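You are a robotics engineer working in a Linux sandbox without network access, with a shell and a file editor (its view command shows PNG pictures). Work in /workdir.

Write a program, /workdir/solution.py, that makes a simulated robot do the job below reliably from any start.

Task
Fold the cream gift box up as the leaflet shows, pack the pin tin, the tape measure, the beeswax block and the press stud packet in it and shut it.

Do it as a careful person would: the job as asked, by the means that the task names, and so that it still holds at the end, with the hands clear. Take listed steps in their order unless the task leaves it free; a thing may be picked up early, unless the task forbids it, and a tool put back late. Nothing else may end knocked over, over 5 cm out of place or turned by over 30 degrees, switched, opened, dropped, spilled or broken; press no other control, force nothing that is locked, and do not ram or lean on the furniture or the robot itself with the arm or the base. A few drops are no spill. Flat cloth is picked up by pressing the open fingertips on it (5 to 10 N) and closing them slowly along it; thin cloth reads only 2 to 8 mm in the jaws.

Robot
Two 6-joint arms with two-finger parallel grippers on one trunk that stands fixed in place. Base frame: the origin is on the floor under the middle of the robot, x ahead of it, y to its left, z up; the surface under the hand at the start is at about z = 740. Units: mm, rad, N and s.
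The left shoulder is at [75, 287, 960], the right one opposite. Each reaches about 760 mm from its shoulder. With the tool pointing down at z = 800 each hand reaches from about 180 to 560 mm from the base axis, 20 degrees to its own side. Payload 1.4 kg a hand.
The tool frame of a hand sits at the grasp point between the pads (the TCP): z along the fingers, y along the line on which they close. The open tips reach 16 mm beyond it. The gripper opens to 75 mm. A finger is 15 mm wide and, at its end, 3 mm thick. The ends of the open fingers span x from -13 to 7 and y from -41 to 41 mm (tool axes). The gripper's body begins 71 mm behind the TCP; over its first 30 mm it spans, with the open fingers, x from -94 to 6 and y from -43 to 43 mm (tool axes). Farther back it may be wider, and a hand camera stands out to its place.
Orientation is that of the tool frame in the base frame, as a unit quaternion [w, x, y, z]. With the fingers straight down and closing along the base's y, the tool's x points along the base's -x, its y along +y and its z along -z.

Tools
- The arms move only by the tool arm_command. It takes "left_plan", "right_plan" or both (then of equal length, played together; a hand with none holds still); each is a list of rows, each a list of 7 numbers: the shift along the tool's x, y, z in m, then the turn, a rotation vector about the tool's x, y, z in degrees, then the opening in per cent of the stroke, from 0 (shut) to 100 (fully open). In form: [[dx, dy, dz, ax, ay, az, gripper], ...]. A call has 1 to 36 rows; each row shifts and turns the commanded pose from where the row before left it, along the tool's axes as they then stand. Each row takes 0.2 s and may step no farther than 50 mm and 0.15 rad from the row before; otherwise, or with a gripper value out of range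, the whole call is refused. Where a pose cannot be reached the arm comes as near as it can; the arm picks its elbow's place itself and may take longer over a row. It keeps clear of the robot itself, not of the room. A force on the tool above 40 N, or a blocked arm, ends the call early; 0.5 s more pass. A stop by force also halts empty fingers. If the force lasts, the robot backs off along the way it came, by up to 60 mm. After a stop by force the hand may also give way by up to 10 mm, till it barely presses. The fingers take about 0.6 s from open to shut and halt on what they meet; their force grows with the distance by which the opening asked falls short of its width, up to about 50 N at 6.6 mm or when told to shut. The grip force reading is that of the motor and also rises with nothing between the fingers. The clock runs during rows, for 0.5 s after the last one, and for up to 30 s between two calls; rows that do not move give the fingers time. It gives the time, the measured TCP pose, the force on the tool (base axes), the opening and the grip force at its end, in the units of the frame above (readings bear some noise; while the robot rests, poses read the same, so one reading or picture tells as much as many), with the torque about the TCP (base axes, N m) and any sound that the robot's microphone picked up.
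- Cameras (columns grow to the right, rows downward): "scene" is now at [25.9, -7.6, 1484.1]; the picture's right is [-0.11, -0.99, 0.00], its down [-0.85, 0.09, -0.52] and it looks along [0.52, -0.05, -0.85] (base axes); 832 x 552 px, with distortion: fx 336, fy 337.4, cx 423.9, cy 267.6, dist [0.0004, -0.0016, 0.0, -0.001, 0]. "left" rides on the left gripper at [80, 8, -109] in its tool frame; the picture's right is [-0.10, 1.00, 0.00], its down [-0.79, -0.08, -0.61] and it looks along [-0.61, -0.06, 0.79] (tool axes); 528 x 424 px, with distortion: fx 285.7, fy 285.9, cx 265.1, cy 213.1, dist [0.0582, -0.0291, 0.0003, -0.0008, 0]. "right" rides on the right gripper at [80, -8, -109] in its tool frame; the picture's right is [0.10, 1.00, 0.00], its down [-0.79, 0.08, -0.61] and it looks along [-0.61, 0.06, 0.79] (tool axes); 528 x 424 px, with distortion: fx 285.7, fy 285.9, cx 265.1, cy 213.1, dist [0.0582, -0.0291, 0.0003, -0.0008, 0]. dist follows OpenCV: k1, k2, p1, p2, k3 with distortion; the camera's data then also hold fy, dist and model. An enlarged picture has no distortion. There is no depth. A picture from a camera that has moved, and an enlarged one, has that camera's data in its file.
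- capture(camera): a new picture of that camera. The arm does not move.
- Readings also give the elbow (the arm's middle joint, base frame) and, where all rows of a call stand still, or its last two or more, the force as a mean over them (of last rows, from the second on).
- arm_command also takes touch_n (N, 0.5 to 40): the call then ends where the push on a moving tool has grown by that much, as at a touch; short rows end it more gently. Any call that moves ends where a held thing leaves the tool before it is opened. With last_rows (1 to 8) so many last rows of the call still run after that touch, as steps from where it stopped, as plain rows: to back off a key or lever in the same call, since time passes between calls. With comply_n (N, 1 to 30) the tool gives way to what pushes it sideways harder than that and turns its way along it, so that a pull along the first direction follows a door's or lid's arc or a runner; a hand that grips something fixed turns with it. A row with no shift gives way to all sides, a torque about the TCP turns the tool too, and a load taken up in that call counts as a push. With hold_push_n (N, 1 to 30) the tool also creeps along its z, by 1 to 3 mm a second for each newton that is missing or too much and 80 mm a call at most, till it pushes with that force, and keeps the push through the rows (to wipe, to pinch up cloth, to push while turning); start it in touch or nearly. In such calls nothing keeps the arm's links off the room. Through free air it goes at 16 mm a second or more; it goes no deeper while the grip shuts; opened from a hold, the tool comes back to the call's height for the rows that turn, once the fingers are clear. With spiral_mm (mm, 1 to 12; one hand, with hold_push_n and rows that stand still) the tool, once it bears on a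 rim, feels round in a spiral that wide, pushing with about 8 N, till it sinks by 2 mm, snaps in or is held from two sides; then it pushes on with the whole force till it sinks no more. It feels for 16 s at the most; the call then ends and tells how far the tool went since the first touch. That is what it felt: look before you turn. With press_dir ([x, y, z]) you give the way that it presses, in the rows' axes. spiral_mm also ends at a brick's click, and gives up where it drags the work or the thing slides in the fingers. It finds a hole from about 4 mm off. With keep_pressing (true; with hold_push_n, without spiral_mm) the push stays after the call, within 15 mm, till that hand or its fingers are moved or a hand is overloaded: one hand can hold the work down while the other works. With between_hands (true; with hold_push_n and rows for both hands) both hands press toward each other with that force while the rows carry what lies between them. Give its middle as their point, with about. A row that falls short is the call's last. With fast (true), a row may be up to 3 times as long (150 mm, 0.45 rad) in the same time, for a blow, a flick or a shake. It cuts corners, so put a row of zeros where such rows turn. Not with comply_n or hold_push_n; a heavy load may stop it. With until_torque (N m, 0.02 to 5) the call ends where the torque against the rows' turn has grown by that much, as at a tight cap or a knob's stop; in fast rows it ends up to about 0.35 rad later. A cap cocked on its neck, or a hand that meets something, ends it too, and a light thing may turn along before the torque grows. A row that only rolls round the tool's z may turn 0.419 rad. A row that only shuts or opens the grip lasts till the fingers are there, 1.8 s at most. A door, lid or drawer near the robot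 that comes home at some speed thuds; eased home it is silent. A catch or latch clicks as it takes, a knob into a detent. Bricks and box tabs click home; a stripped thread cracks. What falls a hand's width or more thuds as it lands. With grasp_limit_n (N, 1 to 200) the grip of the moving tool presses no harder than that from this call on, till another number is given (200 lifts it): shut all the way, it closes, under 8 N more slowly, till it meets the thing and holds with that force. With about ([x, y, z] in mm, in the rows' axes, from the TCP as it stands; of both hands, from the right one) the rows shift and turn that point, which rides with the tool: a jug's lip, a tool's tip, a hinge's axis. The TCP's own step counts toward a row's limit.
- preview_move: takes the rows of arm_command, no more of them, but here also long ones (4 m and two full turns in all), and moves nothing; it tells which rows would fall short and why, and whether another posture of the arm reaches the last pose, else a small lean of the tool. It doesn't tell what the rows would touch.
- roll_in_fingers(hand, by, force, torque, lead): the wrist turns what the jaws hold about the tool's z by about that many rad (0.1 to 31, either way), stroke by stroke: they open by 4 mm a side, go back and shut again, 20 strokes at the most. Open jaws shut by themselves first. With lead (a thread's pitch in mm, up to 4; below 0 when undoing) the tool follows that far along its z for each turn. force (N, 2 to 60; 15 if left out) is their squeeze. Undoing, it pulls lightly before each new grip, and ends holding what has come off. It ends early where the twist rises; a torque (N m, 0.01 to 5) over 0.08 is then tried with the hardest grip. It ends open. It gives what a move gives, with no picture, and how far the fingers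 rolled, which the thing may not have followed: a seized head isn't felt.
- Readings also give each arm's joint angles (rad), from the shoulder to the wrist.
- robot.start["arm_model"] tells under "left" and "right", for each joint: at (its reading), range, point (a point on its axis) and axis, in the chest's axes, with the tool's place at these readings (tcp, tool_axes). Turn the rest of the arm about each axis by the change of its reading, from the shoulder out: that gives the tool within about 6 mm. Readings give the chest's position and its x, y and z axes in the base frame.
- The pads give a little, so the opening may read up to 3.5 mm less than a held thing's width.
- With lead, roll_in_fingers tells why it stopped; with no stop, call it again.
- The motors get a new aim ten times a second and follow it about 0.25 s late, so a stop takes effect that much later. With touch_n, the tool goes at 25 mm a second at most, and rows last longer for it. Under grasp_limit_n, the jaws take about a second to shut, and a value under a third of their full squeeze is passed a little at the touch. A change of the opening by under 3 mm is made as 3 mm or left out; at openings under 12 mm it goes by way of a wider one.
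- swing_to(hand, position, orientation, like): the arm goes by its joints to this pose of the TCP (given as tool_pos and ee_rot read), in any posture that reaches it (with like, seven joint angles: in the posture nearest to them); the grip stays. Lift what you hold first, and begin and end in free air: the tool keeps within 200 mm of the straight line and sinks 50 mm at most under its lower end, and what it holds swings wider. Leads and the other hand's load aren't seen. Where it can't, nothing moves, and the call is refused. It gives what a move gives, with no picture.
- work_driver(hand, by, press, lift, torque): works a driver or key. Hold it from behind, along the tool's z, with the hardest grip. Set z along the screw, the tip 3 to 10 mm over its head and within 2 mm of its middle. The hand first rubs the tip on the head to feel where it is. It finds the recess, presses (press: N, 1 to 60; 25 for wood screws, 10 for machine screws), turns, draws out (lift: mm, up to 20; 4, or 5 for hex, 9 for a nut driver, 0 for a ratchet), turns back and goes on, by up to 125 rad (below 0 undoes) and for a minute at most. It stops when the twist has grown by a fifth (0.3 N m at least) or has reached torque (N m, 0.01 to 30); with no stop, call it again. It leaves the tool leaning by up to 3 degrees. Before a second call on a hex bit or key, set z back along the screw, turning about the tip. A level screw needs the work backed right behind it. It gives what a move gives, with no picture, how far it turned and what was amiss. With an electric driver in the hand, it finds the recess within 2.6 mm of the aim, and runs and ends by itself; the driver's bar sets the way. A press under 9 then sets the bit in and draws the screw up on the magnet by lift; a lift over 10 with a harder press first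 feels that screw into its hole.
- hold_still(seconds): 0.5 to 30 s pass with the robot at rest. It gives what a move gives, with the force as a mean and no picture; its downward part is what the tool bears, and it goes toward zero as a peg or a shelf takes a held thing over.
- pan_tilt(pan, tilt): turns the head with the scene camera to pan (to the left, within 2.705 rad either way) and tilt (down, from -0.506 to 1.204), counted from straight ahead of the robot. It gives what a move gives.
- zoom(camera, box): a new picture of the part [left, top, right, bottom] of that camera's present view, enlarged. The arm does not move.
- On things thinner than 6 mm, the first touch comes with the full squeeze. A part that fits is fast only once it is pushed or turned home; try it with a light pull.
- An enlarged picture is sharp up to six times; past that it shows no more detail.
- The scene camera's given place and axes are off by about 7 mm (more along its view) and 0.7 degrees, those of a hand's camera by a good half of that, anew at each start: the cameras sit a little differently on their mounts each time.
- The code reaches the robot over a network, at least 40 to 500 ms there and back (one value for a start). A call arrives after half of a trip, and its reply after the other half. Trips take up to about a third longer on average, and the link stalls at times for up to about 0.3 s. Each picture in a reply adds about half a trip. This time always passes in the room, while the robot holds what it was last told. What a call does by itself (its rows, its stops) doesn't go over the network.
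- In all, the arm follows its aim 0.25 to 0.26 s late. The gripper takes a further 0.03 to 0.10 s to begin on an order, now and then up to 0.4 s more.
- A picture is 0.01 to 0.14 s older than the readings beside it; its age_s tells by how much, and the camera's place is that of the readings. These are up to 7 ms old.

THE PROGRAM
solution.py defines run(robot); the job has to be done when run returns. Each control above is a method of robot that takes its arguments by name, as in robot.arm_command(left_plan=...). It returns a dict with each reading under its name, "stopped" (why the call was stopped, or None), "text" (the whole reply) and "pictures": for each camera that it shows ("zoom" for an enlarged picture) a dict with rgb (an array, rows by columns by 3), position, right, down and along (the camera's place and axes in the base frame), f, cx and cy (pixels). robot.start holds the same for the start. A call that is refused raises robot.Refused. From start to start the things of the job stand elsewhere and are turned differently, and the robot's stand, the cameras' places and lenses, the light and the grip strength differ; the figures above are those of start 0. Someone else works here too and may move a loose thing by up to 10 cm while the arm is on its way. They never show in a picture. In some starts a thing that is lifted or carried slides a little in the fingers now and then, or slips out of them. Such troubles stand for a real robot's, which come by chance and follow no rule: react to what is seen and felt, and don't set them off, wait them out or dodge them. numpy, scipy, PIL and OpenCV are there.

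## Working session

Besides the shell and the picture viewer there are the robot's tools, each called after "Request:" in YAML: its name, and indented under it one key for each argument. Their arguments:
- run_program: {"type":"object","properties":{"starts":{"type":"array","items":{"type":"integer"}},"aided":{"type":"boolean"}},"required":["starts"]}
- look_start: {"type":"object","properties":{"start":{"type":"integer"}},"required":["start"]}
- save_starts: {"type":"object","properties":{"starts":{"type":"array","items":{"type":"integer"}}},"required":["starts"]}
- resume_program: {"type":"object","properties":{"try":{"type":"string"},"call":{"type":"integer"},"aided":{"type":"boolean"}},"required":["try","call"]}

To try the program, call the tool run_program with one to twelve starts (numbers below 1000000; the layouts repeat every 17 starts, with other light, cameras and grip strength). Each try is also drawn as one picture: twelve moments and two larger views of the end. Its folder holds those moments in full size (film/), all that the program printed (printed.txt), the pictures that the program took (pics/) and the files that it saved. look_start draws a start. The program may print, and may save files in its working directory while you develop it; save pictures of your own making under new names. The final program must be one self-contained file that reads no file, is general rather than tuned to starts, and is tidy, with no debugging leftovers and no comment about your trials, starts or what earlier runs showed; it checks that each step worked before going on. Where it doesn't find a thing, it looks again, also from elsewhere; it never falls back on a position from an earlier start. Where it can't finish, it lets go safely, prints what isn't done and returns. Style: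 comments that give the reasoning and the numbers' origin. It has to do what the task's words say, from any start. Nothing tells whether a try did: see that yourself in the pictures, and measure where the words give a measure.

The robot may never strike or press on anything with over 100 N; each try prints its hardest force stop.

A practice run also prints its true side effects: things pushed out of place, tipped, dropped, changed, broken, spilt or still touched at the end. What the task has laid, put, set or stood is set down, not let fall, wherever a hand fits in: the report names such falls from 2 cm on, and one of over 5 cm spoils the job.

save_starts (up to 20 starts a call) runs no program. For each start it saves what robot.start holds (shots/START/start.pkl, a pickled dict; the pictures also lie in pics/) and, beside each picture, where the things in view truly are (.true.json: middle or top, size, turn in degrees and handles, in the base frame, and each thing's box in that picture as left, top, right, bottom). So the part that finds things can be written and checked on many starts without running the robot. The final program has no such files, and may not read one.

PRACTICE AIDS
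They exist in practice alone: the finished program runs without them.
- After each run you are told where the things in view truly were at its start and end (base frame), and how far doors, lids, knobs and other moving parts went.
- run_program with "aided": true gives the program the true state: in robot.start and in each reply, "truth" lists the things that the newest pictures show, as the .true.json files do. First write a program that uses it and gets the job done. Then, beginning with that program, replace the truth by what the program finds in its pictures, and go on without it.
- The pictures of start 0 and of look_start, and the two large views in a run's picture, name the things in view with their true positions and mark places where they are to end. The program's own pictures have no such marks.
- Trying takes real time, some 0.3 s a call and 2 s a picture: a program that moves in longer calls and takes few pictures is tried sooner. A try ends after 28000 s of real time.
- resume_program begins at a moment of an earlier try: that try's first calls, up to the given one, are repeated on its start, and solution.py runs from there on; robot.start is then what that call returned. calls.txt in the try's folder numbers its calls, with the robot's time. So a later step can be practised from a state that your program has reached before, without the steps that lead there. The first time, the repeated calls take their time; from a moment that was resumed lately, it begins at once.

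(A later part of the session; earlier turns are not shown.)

View /workdir/m1.png

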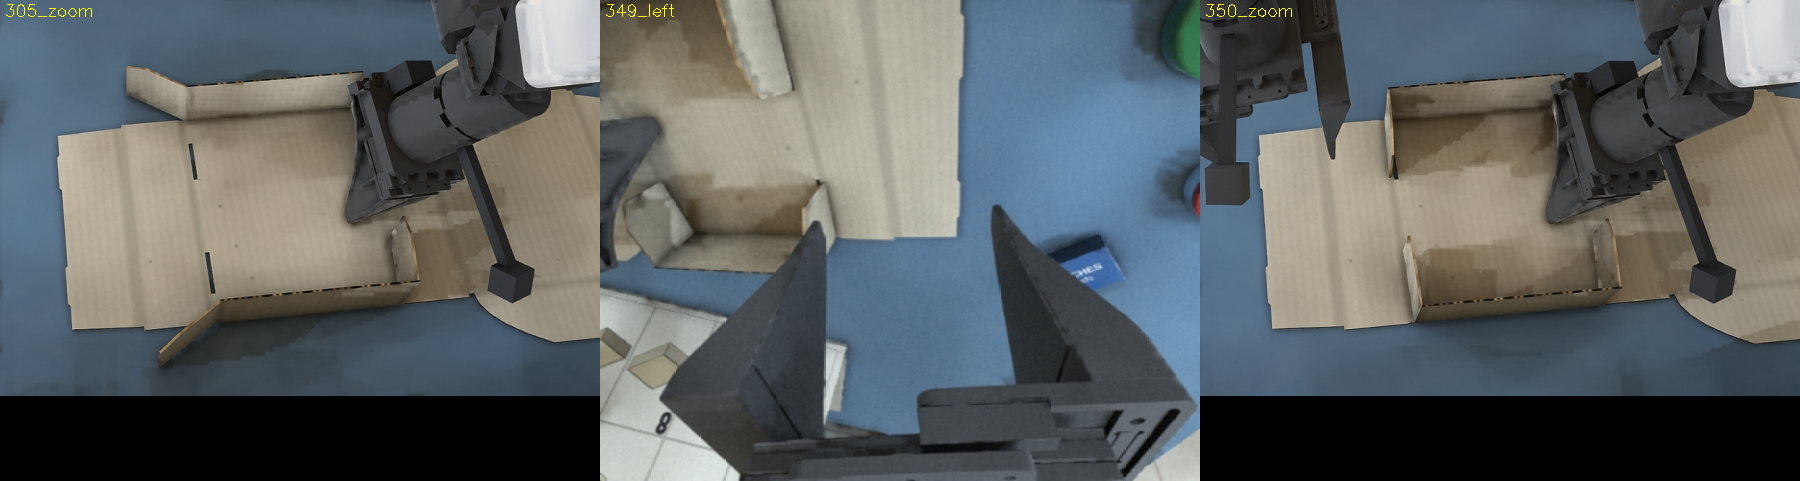

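```bash
cd /workdir; ls; ls dev runs; wc -l dev/*.py
```

```text
dev
log.pkl
m1.png
m2.png
pics
runs
shots
solution.py
start0
dev:
a3.py
a4.py
a5.py
a6.py
a7.py
a8.py
b.sh
coll.py
dbg.py
dry.py
e1.py
e10.py
e11.py
e12.py
e13.py
e14.py
e15.py
e16.py
e17.py
e2.py
e3.py
e4.py
e5.py
e6.py
e7.py
e8.py
e9.py
geo.py
lib0.py
mont.py
p1_base.py
p2_model.py
t0.py
topview.py
vis0.py
x1.py
x2.py
x3.py

runs:
002_start5
003_start5
004_start1
005_start1
006_start7
007_start1
007_start18
008_start7
009_start11
010_start11
011_start11
012_start11
013_start11
014_start11
015_start11
016_start11
017_start11
018_start11
019_start11
020_start11
021_start11
022_start11
023_start11
024_start11
025_start1
026_start1
027_start1
028_start1
029_start1
030_start1
031_start1
032_start1
033_start1
034_start1
035_start1
036_start1
037_start1
038_start1
039_start1
040_start1
   22 dev/a3.py
   11 dev/a4.py
   30 dev/a5.py
   36 dev/a6.py
   22 dev/a7.py
   13 dev/a8.py
   42 dev/coll.py
  100 dev/dbg.py
   20 dev/dry.py
   27 dev/e1.py
    6 dev/e10.py
   38 dev/e11.py
    8 dev/e12.py
   19 dev/e13.py
   10 dev/e14.py
   11 dev/e15.py
   23 dev/e16.py
   11 dev/e17.py
   20 dev/e2.py
   22 dev/e3.py
   20 dev/e4.py
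   25 dev/e5.py
   39 dev/e6.py
   40 dev/e7.py
   18 dev/e8.py
   19 dev/e9.py
   14 dev/geo.py
   98 dev/lib0.py
   13 dev/mont.py
  225 dev/p1_base.py
  274 dev/p2_model.py
   43 dev/t0.py
   26 dev/topview.py
   43 dev/vis0.py
   83 dev/x1.py
   47 dev/x2.py
   61 dev/x3.py
 1579 total
```

```bash
cd /workdir; cat dev/p1_base.py dev/p2_model.py
```

```text
from collections import namedtuple

import cv2
import numpy as np
from scipy.spatial.transform import Rotation

X, Y, Z = np.eye(3)
SIDES = ("left", "right")
DOWN = np.diag([-1.0, 1.0, -1.0])       # fingers straight down, camera toward the robot
TIP = np.array([0.0, 0.0, 16.0])        # middle of the fingers' ends in the tool frame
TABLE_Z = 740.0


class Trouble(Exception):
    """A step did not work and could not be put right."""


def unit(v):
    return np.asarray(v, float) / np.linalg.norm(v)


def turn(vector):
    """Rotation matrix of a rotation vector in rad."""
    return cv2.Rodrigues(np.asarray(vector, float))[0]


def rot(axis, degrees):
    return turn(unit(axis) * np.radians(degrees))


def rotvec(matrix):
    return Rotation.from_matrix(matrix).as_rotvec()


def from_quat(q):
    return Rotation.from_quat([q[1], q[2], q[3], q[0]]).as_matrix()


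def heading(degrees):
    return np.array([np.cos(np.radians(degrees)), np.sin(np.radians(degrees)), 0.0])


def tool(yaw, lean=0.0, toward=None):
    """Fingers down with their slanted side facing `yaw`, then leant so that the tips lead to `toward`."""
    return rot(np.cross(heading(yaw if toward is None else toward), Z), lean) @ rot(Z, yaw) @ DOWN


# ---------------------------------------------------------------- arms

# A way point: where the fingertips truly go, the opening in mm and the force that they exert there.
Way = namedtuple("Way", "p R grip push", defaults=(None, None, None))

JOINTS = [0, 1, 3, 4, 5, 6]             # the third of the seven listed joints is fixed
# Dry friction keeps each joint this far (rad) behind its command, and the gears have this much play.
DEAD_BAND = np.array([0.006, 0.024, 0.016, 0.015, 0.014, 0.012])
BACKLASH = np.array([0.003, 0.001, 0.0008, 0.001, 0.0025, 0.001])
STIFFNESS = np.array([80.0, 80.0, 80.0, 10.0, 10.0, 10.0])      # N m / rad


class Arm:
    """Kinematics of one arm, and the command that its joints hold."""

    def __init__(self, start, side):
        model = start["arm_model"][side]
        chest = np.array(start["chest position"])
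        self.side = side
        self.q0 = np.array(model["at"])[JOINTS]
        self.limits = np.array(model["range"])[JOINTS]
        self.points = np.array(model["point"])[JOINTS] + chest
        self.axes = np.array([unit(a) for a in np.array(model["axis"])[JOINTS]])
        self.R0 = Rotation.from_matrix(np.array(model["tool_axes"]).T).as_matrix()
        self.tip0 = np.array(model["tcp"]) + chest + self.R0 @ TIP
        self.offset = np.zeros(6)       # true joint angles less the read ones, found from pictures
        self.lead = np.array([-DEAD_BAND, DEAD_BAND])   # command less reading, going down and going up
        self.grip = start[side + "_width"]
        self.read(start)
        self.reset()

    def read(self, reply):
        q = np.array(reply[self.side + "_joint angles"])[JOINTS]
        # The tool's place is given more finely than the angles, so it refines them.
        p, R, J, _ = self.fk(q)
        miss = np.array(reply[self.side + "_tool_pos"]) + R @ TIP - p
        self.q = q + J[:3].T @ np.linalg.solve(J[:3] @ J[:3].T + 1e4 * np.eye(3), miss)
        self.width = reply[self.side + "_width"]
        self.force = np.array(reply[self.side + "_contact_force"])

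    def reset(self):
        """Take the measured pose as the commanded one, as the robot does after a stop."""
        self.command = self.q.copy()
        self.aim = self.q.copy()        # the reading that is wanted, plus what the push adds
        self.drag = np.zeros(6)         # -1 .. 1: the way in which each joint last went
        self.way = Way(*self.pose(), self.grip, np.zeros(3))

    def fk(self, q):
        """Fingertips' place, tool axes, Jacobian and joint places."""
        R, t, points, axes = np.eye(3), np.zeros(3), [], []
        for point, axis, angle in zip(self.points, self.axes, q - self.q0):
            points.append(R @ point + t)
            axes.append(R @ axis)
            step = turn(axis * angle)
            t = t + R @ (point - step @ point)
            R = R @ step
        p, points, axes = R @ self.tip0 + t, np.array(points), np.array(axes)
        return p, R @ self.R0, np.vstack([np.cross(axes, p - points).T, axes.T]), points

    def ik(self, p, R, q):
        """Joint angles for a pose, from q on, or None."""
        weight = np.array([1, 1, 1, 200, 200, 200.0])
        for _ in range(40):
            p1, R1, J, _ = self.fk(q)
            miss = np.r_[p - p1, cv2.Rodrigues(R @ R1.T)[0].ravel()] * weight
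            if np.abs(miss).max() < 0.02:
                return q
            J = J * weight[:, None]
            step = np.linalg.solve(J.T @ J + 25 * np.eye(6), J.T @ miss)
            q = q + step * min(1.0, 0.4 / np.abs(step).max())
        return None

    def true_q(self, offset=None):
        return self.q + (self.offset if offset is None else offset) - BACKLASH * self.drag

    def pose(self):
        """Where the fingertips truly are."""
        return self.fk(self.true_q())[:2]

    def steps(self, ways, speed, spin):
        """The way points cut into rows of at most `speed` mm and `spin` rad."""
        rows, a = [], self.way
        for way in ways:
            b = Way(*(old if new is None else new for old, new in zip(a, way)))
            d = rotvec(a.R.T @ b.R)
            n = int(np.ceil(max(np.linalg.norm(b.p - a.p) / speed, np.linalg.norm(d) / spin,
                                np.linalg.norm(b.push - a.push) / 5.0, 1.0)))
            rows += [Way(a.p + (b.p - a.p) * k, a.R @ turn(d * k), b.grip, a.push + (b.push - a.push) * k)
                     for k in np.arange(1, n + 1) / n]
            a = b
        return rows

    def commands(self, rows):
        """For each row (command, aim, drag): the command leads the wanted angles by the dead band."""
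        out, aim, drag, q = [], self.aim, self.drag, self.aim + self.offset
        for way in rows:
            q = self.ik(way.p, way.R, q)
            if q is None:
                raise Trouble(f"the {self.side} hand cannot reach {np.round(way.p)}")
            new = q - self.offset + self.fk(q)[2][:3].T @ way.push / 1000 / STIFFNESS
            drag = np.clip(drag + (new - aim) / 0.002, -1, 1)
            aim = new
            lead = np.abs(drag) * np.where(drag > 0, self.lead[1], self.lead[0])
            command = aim + lead + BACKLASH * drag
            if np.any(command < self.limits[:, 0]) or np.any(command > self.limits[:, 1]):
                raise Trouble(f"the {self.side} arm would pass a joint's end at {np.round(way.p)}")
            out.append((command, aim, drag))
        return out

    def row(self, q_from, q_to, grip):
        (p0, R0), (p1, R1) = self.fk(q_from)[:2], self.fk(q_to)[:2]
        shift = R0.T @ (p1 - R1 @ TIP - p0 + R0 @ TIP) / 1000
        opening = np.clip(grip / 0.75, 0, 100)
        return [float(x) for x in (*shift, *np.degrees(rotvec(R0.T @ R1)), opening)]


def row_share(row):
    """A row's size as a share of the largest allowed one (50 mm, 0.15 rad, less a margin)."""
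    return max(np.linalg.norm(row[:3]) / 0.048, np.linalg.norm(row[3:6]) / 8.3)


class Rig:
    """Moves both hands along way points."""

    def __init__(self, robot):
        self.robot = robot
        self.arms = {side: Arm(robot.start, side) for side in SIDES}
        self.reply = robot.start

    def note(self, reply):
        self.reply = reply
        for arm in self.arms.values():
            arm.read(reply)
        return reply

    def move(self, speed=30.0, spin=0.12, rest=1, **ways):
        tracks = {side: self.arms[side].steps(w, speed, spin) for side, w in ways.items()}
        count = max(map(len, tracks.values())) + rest
        tracks = {side: t + t[-1:] * (count - len(t)) for side, t in tracks.items()}
        plans = {side: self.arms[side].commands(t) for side, t in tracks.items()}
        rows = {side: [] for side in tracks}
        last = {side: self.arms[side].command for side in tracks}
        for i in range(count):
            # Where joints turn round, the command jumps across their dead bands: split such rows.
            parts = int(max(row_share(self.arms[s].row(last[s], plans[s][i][0], 0)) for s in tracks)) + 1
            for side in tracks:
                qs = np.linspace(last[side], plans[side][i][0], parts + 1)
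                rows[side] += [self.arms[side].row(a, b, tracks[side][i].grip) for a, b in zip(qs, qs[1:])]
                last[side] = qs[-1]
        for side in tracks:
            arm = self.arms[side]
            arm.command, arm.aim, arm.drag = plans[side][-1]
            arm.way, arm.grip = tracks[side][-1], tracks[side][-1].grip
        for i in range(0, len(rows[side]), 36):
            reply = self.note(self.robot.arm_command(**{s + "_plan": r[i:i + 36] for s, r in rows.items()}))
            if reply["stopped"] or "out of reach" in reply["text"]:
                for side in tracks:
                    self.arms[side].reset()
                raise Trouble(reply["stopped"] or [k for k in reply["text"].split("\n") if "out of reach" in k][0])

    def settle(self, *sides, within=1.0, tries=3):
        """In free air: learn the dead bands from what is left over, till the tips are where they should be."""
        for _ in range(tries):
            late = [s for s in sides
                    if np.linalg.norm(self.arms[s].pose()[0] - self.arms[s].way.p) > within]
            if not late:
                return
            for arm in (self.arms[s] for s in late):
                left_over = arm.aim - (arm.q - BACKLASH * arm.drag)
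                for j in np.flatnonzero(np.abs(left_over) > 0.001):
                    if abs(arm.drag[j]) == 1:
                        k = int(arm.drag[j] > 0)
                        arm.lead[k, j] += 0.8 * left_over[j]
                    if left_over[j] * arm.drag[j] > 0 or abs(left_over[j]) > 0.003:
                        arm.drag[j] = np.sign(left_over[j])
                arm.lead = np.clip(arm.lead, [-2 * DEAD_BAND, 0.3 * DEAD_BAND], [-0.3 * DEAD_BAND, 2 * DEAD_BAND])
            self.move(rest=1, **{s: [Way(None)] for s in late})


# ---------------------------------------------------------------- the box

def mirrored(half):
    return half + [(-u, v) for u, v in half[::-1]]


def blank_panels():
    """name: (parent, a point on the crease, the way the panel extends from it, outline), measured on the flat blank.

    u runs across the box, away from the robot; v runs from the lid to the front wall.
    """
    panels = {
        "base": (None, None, None, mirrored([(96, 79.6), (96, -79.6)])),
        "front": ("base", (0, 79.6), (0, 1), mirrored([(96, 134.6), (96, 79.6)])),
        "rim": ("front", (0, 134.6), (0, 1), mirrored([(93, 139.4), (93, 134.6)])),
        "inner": ("rim", (0, 139.4), (0, 1), mirrored([(35.5, 192.5), (37, 194.3), (68.5, 194.3), (70, 192.5),
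                                                       (90.5, 192.5), (93, 139.4)])),
        "back": ("base", (0, -79.6), (0, -1), mirrored([(96, -79.6), (96, -134.6)])),
        "lid": ("back", (0, -134.6), (0, -1), mirrored([(92.4, -134.6), (92.4, -286)])),
        "flap": ("lid", (0, -286), (0, -1), mirrored([(88, -286), (76, -333.5)])),
    }
    ear = [(97.5, 77.3), (97.5, 136.3), (139.5, 136.3), (149.5, 116.5), (149.5, 77.3)]
    wing = [(92.4, -138.5), (102, -140.5), (111, -146), (121, -157), (130, -171), (140, -191), (140, -263),
            (92.4, -281)]
    for name, s in (("far", 1), ("near", -1)):
        panels[name] = ("base", (96 * s, 0), (s, 0), [(u * s, v) for u, v in
                                                     ((96, 77.3), (151, 77.3), (151, -77.3), (96, -77.3))])
        for end, t in (("front", 1), ("back", -1)):
            panels[f"{name} {end} ear"] = (name, (0, 77.3 * t), (0, t), [(u * s, v * t) for u, v in ear])
        panels[name + " wing"] = ("lid", (92.4 * s, 0), (s, 0), [(u * s, v) for u, v in wing])
    return panels


PANELS = blank_panels()
CREASES = [name for name in PANELS if name != "base"]
CARD = 1.6      # thickness, mm


def edge_samples(step=4.0):
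    """Points along all panels' edges on the flat blank: place, direction, outward normal, panel's index."""
    out = []
    for index, (_, _, _, outline) in enumerate(PANELS.values()):
        corners = np.c_[np.array(outline, float), np.zeros(len(outline))]
        sense = np.sign(np.cross(corners, np.roll(corners, -1, 0))[:, 2].sum())
        for a, b in zip(corners, np.roll(corners, -1, 0)):
            length, along = np.linalg.norm(b - a), unit(b - a)
            out += [(a + along * s, along, np.cross(along, Z) * sense, index)
                    for s in np.arange(3.0, length - 2.9, step)]
    return [np.array(column) for column in zip(*out)]


EDGE_POINT, EDGE_ALONG, EDGE_OUT, EDGE_PANEL = edge_samples()


def panel_frames(place, angles):
    """Rotation and shift that carry each panel from the flat blank into the room."""
    frames = {"base": (turn(Z * place[2]), np.array([place[0], place[1], TABLE_Z + CARD / 2]))}
    for name, angle in zip(CREASES, angles):
        parent, point, way, _ = PANELS[name]
        (R, t), point = frames[parent], np.array([*point, 0.0])
        step = turn(np.array([way[1], -way[0], 0.0]) * angle)
        frames[name] = (R @ step, t + R @ (point - step @ point))
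    return frames


# ---------------------------------------------------------------- pictures

class View:
    """A picture with its lens, and the place and axes (columns: right, down, along) given for its camera."""

    def __init__(self, picture, camera):
        self.camera, self.rgb = camera, picture["rgb"]
        self.f = np.array([picture["f"], picture.get("fy", picture["f"])])
        self.centre = np.array([picture["cx"], picture["cy"]])
        self.dist = np.array(picture.get("dist", np.zeros(5)))
        self.p = np.array(picture["position"], float)
        self.R = Rotation.from_matrix(np.c_[picture["right"], picture["down"], picture["along"]]).as_matrix()

    def pixels(self, points):
        """Pixels of points given in the camera's axes."""
        x, y = np.moveaxis(points[..., :2] / np.maximum(points[..., 2:], 1.0), -1, 0)
        k1, k2, p1, p2, _ = self.dist
        r2 = np.minimum(x * x + y * y, 2.0)     # the lens model holds only inside the picture
        g = 1 + k1 * r2 + k2 * r2 * r2
        return self.centre + self.f * np.stack([x * g + 2 * p1 * x * y + p2 * (r2 + 2 * x * x),
                                                y * g + 2 * p2 * x * y + p1 * (r2 + 2 * y * y)], -1)

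    def inside(self, px, margin=3):
        size = np.array(self.rgb.shape[1::-1])
        return np.all((px > margin) & (px < size - 1 - margin), -1)


def sample(image, px):
    px = px.astype(np.float32)
    return cv2.remap(image, px[..., 0], px[..., 1], cv2.INTER_LINEAR, borderMode=cv2.BORDER_REPLICATE)


# The estimate's parts: joint offsets and camera mounts (shift, turn), the box's x, y and turn, its creases,
# and what a single picture's camera pose is off by beyond that.
OFFSET = {"left": slice(0, 6), "right": slice(6, 12)}
MOUNT = {"left": slice(12, 18), "right": slice(18, 24), "scene": slice(24, 30)}
PLACE, FOLDS, JITTER = slice(30, 33), slice(33, 33 + len(CREASES)), slice(33 + len(CREASES), 39 + len(CREASES))
APEX = np.array([[6.3, -39.0, 15.0], [6.3, 39.0, 15.0]])    # the open fingers' ends as the hand camera sees them


class Estimate:
    """An iterated Kalman filter over the robot's errors and the box's state, fed with edges in pictures."""

    def __init__(self, rig):
        self.rig = rig
        self.x, spread = np.zeros(JITTER.stop), np.full(JITTER.stop, 1e-4)
        for side in SIDES:
            spread[OFFSET[side]] = [0.02, 0.03, 0.03, 0.05, 0.04, 0.05]
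            spread[MOUNT[side]] = [4, 4, 4, 0.006, 0.006, 0.006]
        spread[MOUNT["scene"]] = [6, 6, 9, 0.011, 0.011, 0.011]
        self.P = np.diag(spread ** 2)

    def forget(self, part, spread, value=None):
        self.P[part, :] = self.P[:, part] = 0
        index = np.arange(len(self.x))[part]
        self.P[index, index] = np.square(spread)
        if value is not None:
            self.x[part] = value

    def camera_pose(self, view, x=None):
        x = self.x if x is None else x
        p, R, mount = view.p, view.R, x[MOUNT[view.camera]]
        p, R = p + R @ mount[:3], R @ turn(mount[3:])
        if view.camera in SIDES:
            arm = self.rig.arms[view.camera]
            (p0, R0), (p1, R1) = arm.fk(arm.q)[:2], arm.fk(arm.true_q(x[OFFSET[view.camera]]))[:2]
            step = turn(x[JITTER][3:]) @ R1 @ R0.T
            p, R = p1 + x[JITTER][:3] + step @ (p - p0), step @ R
        return p, R

    def edge_points(self, x, chosen, lift):
        frames = panel_frames(x[PLACE], x[FOLDS])
        R, t = (np.array([f[k] for f in frames.values()])[EDGE_PANEL[chosen]] for k in (0, 1))
        return np.einsum("nij,nj->ni", R, EDGE_POINT[chosen] + lift) + t

    def update(self, residual, parts, x, noise, robust=True):
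        """Gauss-Newton on the prior and robustly weighted residuals; gives the new state and its covariance."""
        index = np.concatenate([np.arange(len(x))[part] for part in parts])
        information = np.linalg.inv(self.P)
        for _ in range(2):
            e = residual(x)
            J = np.zeros((len(e), len(x)))
            for i in index:
                nudged = x.copy()
                nudged[i] += 1e-4
                J[:, i] = (residual(nudged) - e) / 1e-4
            step = np.zeros(len(x))
            for _ in range(4):
                w = 1 / (1 + robust * ((e + J @ step) / noise) ** 2) ** 2 / noise ** 2
                H = J.T @ (w[:, None] * J) + information
                step = -np.linalg.solve(H, J.T @ (w * e) + information @ (x - self.x))
            x = x + step
        return x, np.linalg.inv(H)

    def accept(self, x, P):
        self.x, self.P = x, (P + P.T) / 2
        for side, arm in self.rig.arms.items():
            # The arm stays where it is, so its way point moves with the new offsets.
            q = arm.ik(arm.way.p, arm.way.R, arm.aim + arm.offset)
            p, R = arm.fk(q - arm.offset + x[OFFSET[side]])[:2]
            arm.offset, arm.way = x[OFFSET[side]].copy(), arm.way._replace(p=p, R=R)

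    def see_fingertips(self, view):
        """The open fingers' ends in a hand's picture tell where its camera sits."""
        arm = self.rig.arms[view.camera]
        p, R = arm.fk(arm.q)[:2]
        points = (p + (APEX - TIP) @ R.T - view.p) @ view.R

        def predict(x):
            mount = x[MOUNT[view.camera]]
            return view.pixels((points - mount[:3]) @ turn(mount[3:]))

        found = [finger_apex(view.rgb.max(2).astype(np.float32), px) for px in predict(self.x)]
        if any(px is None for px in found):
            return False
        self.accept(*self.update(lambda x: (predict(x) - found).ravel(), [MOUNT[view.camera]], self.x, 1.0, False))
        return True

    def see_outline(self, view, reach=24):
        """Fit the card's outline against the blue table; gives the number of edge points that agree."""
        self.forget(JITTER, [0.8] * 3 + [0.003] * 3, 0.0)
        rgb = cv2.GaussianBlur(view.rgb.astype(np.float32), (0, 0), 0.7)
        light = rgb.sum(2) + 20
        warm, red = (rgb[..., 0] - rgb[..., 2]) / light, rgb[..., 0].copy()
        parts = [MOUNT[view.camera], PLACE, FOLDS]
        if view.camera in SIDES:
            parts += [OFFSET[view.camera], JITTER]
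        x = self.x
        for span in [s for s in (48, 24, 12, 6, 4) if s <= reach]:
            chosen, lift, px, normal = self.silhouette(view, x)
            t = np.arange(-span - 3, span + 3.1, 0.5)
            line = px[:, None] + normal[:, None] * t[:, None]
            w, l, r = (sample(image, line) for image in (warm, light, red))
            # Card inside, table outside; a much darker outside is a finger.
            step = (r[:, 5:-7] - r[:, 7:-5]) * ((w[:, :-12] > 0.02) & (w[:, 12:] < -0.04)
                                                & (l[:, 12:] > 0.3 * l[:, :-12]))
            k, i = step[:, 1:-1].argmax(1) + 1, np.arange(len(px))
            bend = np.minimum(-1e-3, step[i, k - 1] - 2 * step[i, k] + step[i, k + 1])
            target = px + normal * (t[6:-6][k] + 0.25 * (step[i, k - 1] - step[i, k + 1]) / bend)[:, None]
            good = step[i, k] > 8
            if good.sum() < 20:
                return 0
            chosen, lift, target, normal = chosen[good], lift[good], target[good], normal[good]

            def residual(x):
                p, R = self.camera_pose(view, x)
                return ((view.pixels((self.edge_points(x, chosen, lift) - p) @ R) - target) * normal).sum(1)

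            x, P = self.update(residual, parts, x, span / 4)
        self.accept(x, P)
        self.fitted = target, residual(x)
        return int((np.abs(residual(x)) < 1.5).sum())

    def silhouette(self, view, x):
        """The edge samples on the box's outline in a picture: indices, lift to the card's face, pixels, normals."""
        p, R = self.camera_pose(view, x)
        frames = panel_frames(x[PLACE], x[FOLDS])
        every = np.arange(len(EDGE_POINT))
        point = self.edge_points(x, every, 0.0)
        along, out, up = (self.edge_points(x, every, d) - point for d in (EDGE_ALONG, EDGE_OUT, Z))
        across = np.cross(point - p, along)
        across *= (np.sign((across * out).sum(1)) / np.linalg.norm(across, axis=1))[:, None]
        clear = ~hidden(frames, p, point + 2.5 * across, beyond=True)
        lift = np.sign((across * up).sum(1))[:, None] * Z * CARD / 2
        local = (self.edge_points(x, every, lift) - p) @ R
        px = view.pixels(local)
        tangent = view.pixels(local + along @ R) - px
        normal = np.c_[tangent[:, 1], -tangent[:, 0]] / (np.linalg.norm(tangent, axis=1)[:, None] + 1e-9)
        normal *= np.sign(((view.pixels(local + across @ R) - px) * normal).sum(1))[:, None]
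        keep = clear & (local[:, 2] > 30) & view.inside(px)
        return every[keep], lift[keep], px[keep], normal[keep]


def hidden(frames, eye, points, beyond=False):
    """Which sight lines meet a panel before their point (with `beyond`: anywhere)."""
    met = np.zeros(len(points), bool)
    for name, (R, t) in frames.items():
        a, d = (eye - t) @ R, (points - eye) @ R
        share = -a[2] / np.where(np.abs(d[:, 2]) < 1e-6, 1e-6, d[:, 2])
        u, v = (a[:2] + share[:, None] * d[:, :2]).T
        inside, outline = np.zeros(len(points), bool), PANELS[name][3]
        for (u0, v0), (u1, v1) in zip(outline, outline[1:] + outline[:1]):
            if v0 != v1:
                inside ^= ((v0 > v) != (v1 > v)) & (u < u0 + (v - v0) * (u1 - u0) / (v1 - v0))
        met |= inside & (share > 0) & (beyond | (share < 1 - 1.5 / np.linalg.norm(d, axis=1)))
    return met


def finger_apex(bright, guess):
    """The topmost point of the dark finger near a pixel, or None where the background is dark too."""
    x0, y0 = int(guess[0]) - 30, int(guess[1]) - 30
    patch = bright[y0:y0 + 75, x0:x0 + 61]
    dark = (patch < np.percentile(patch[55:], 10) * 1.5 + 12).astype(np.uint8)
    labels = cv2.connectedComponents(dark)[1]
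    if not dark[-3:].any():
        return None
    ys, xs = np.nonzero(labels == np.bincount(labels[-3:][dark[-3:] > 0]).argmax())
    top = ys.min()
    ends = xs[ys < top + 4]
    if not 4 <= top <= 60 or np.ptp(ends) > 12 or not 2 <= ends.mean() <= 58:
        return None
    middle = round(ends.mean())
    column = patch[top - 4:top + 6, middle - 1:middle + 2].mean(1)
    high, low = column[0], column[-2:].mean()
    if high < 1.6 * low:
        return None
    return np.array([x0 + ends.mean(), y0 + top - 4.5 + np.clip((column - low) / (high - low), 0, 1).sum()])
```

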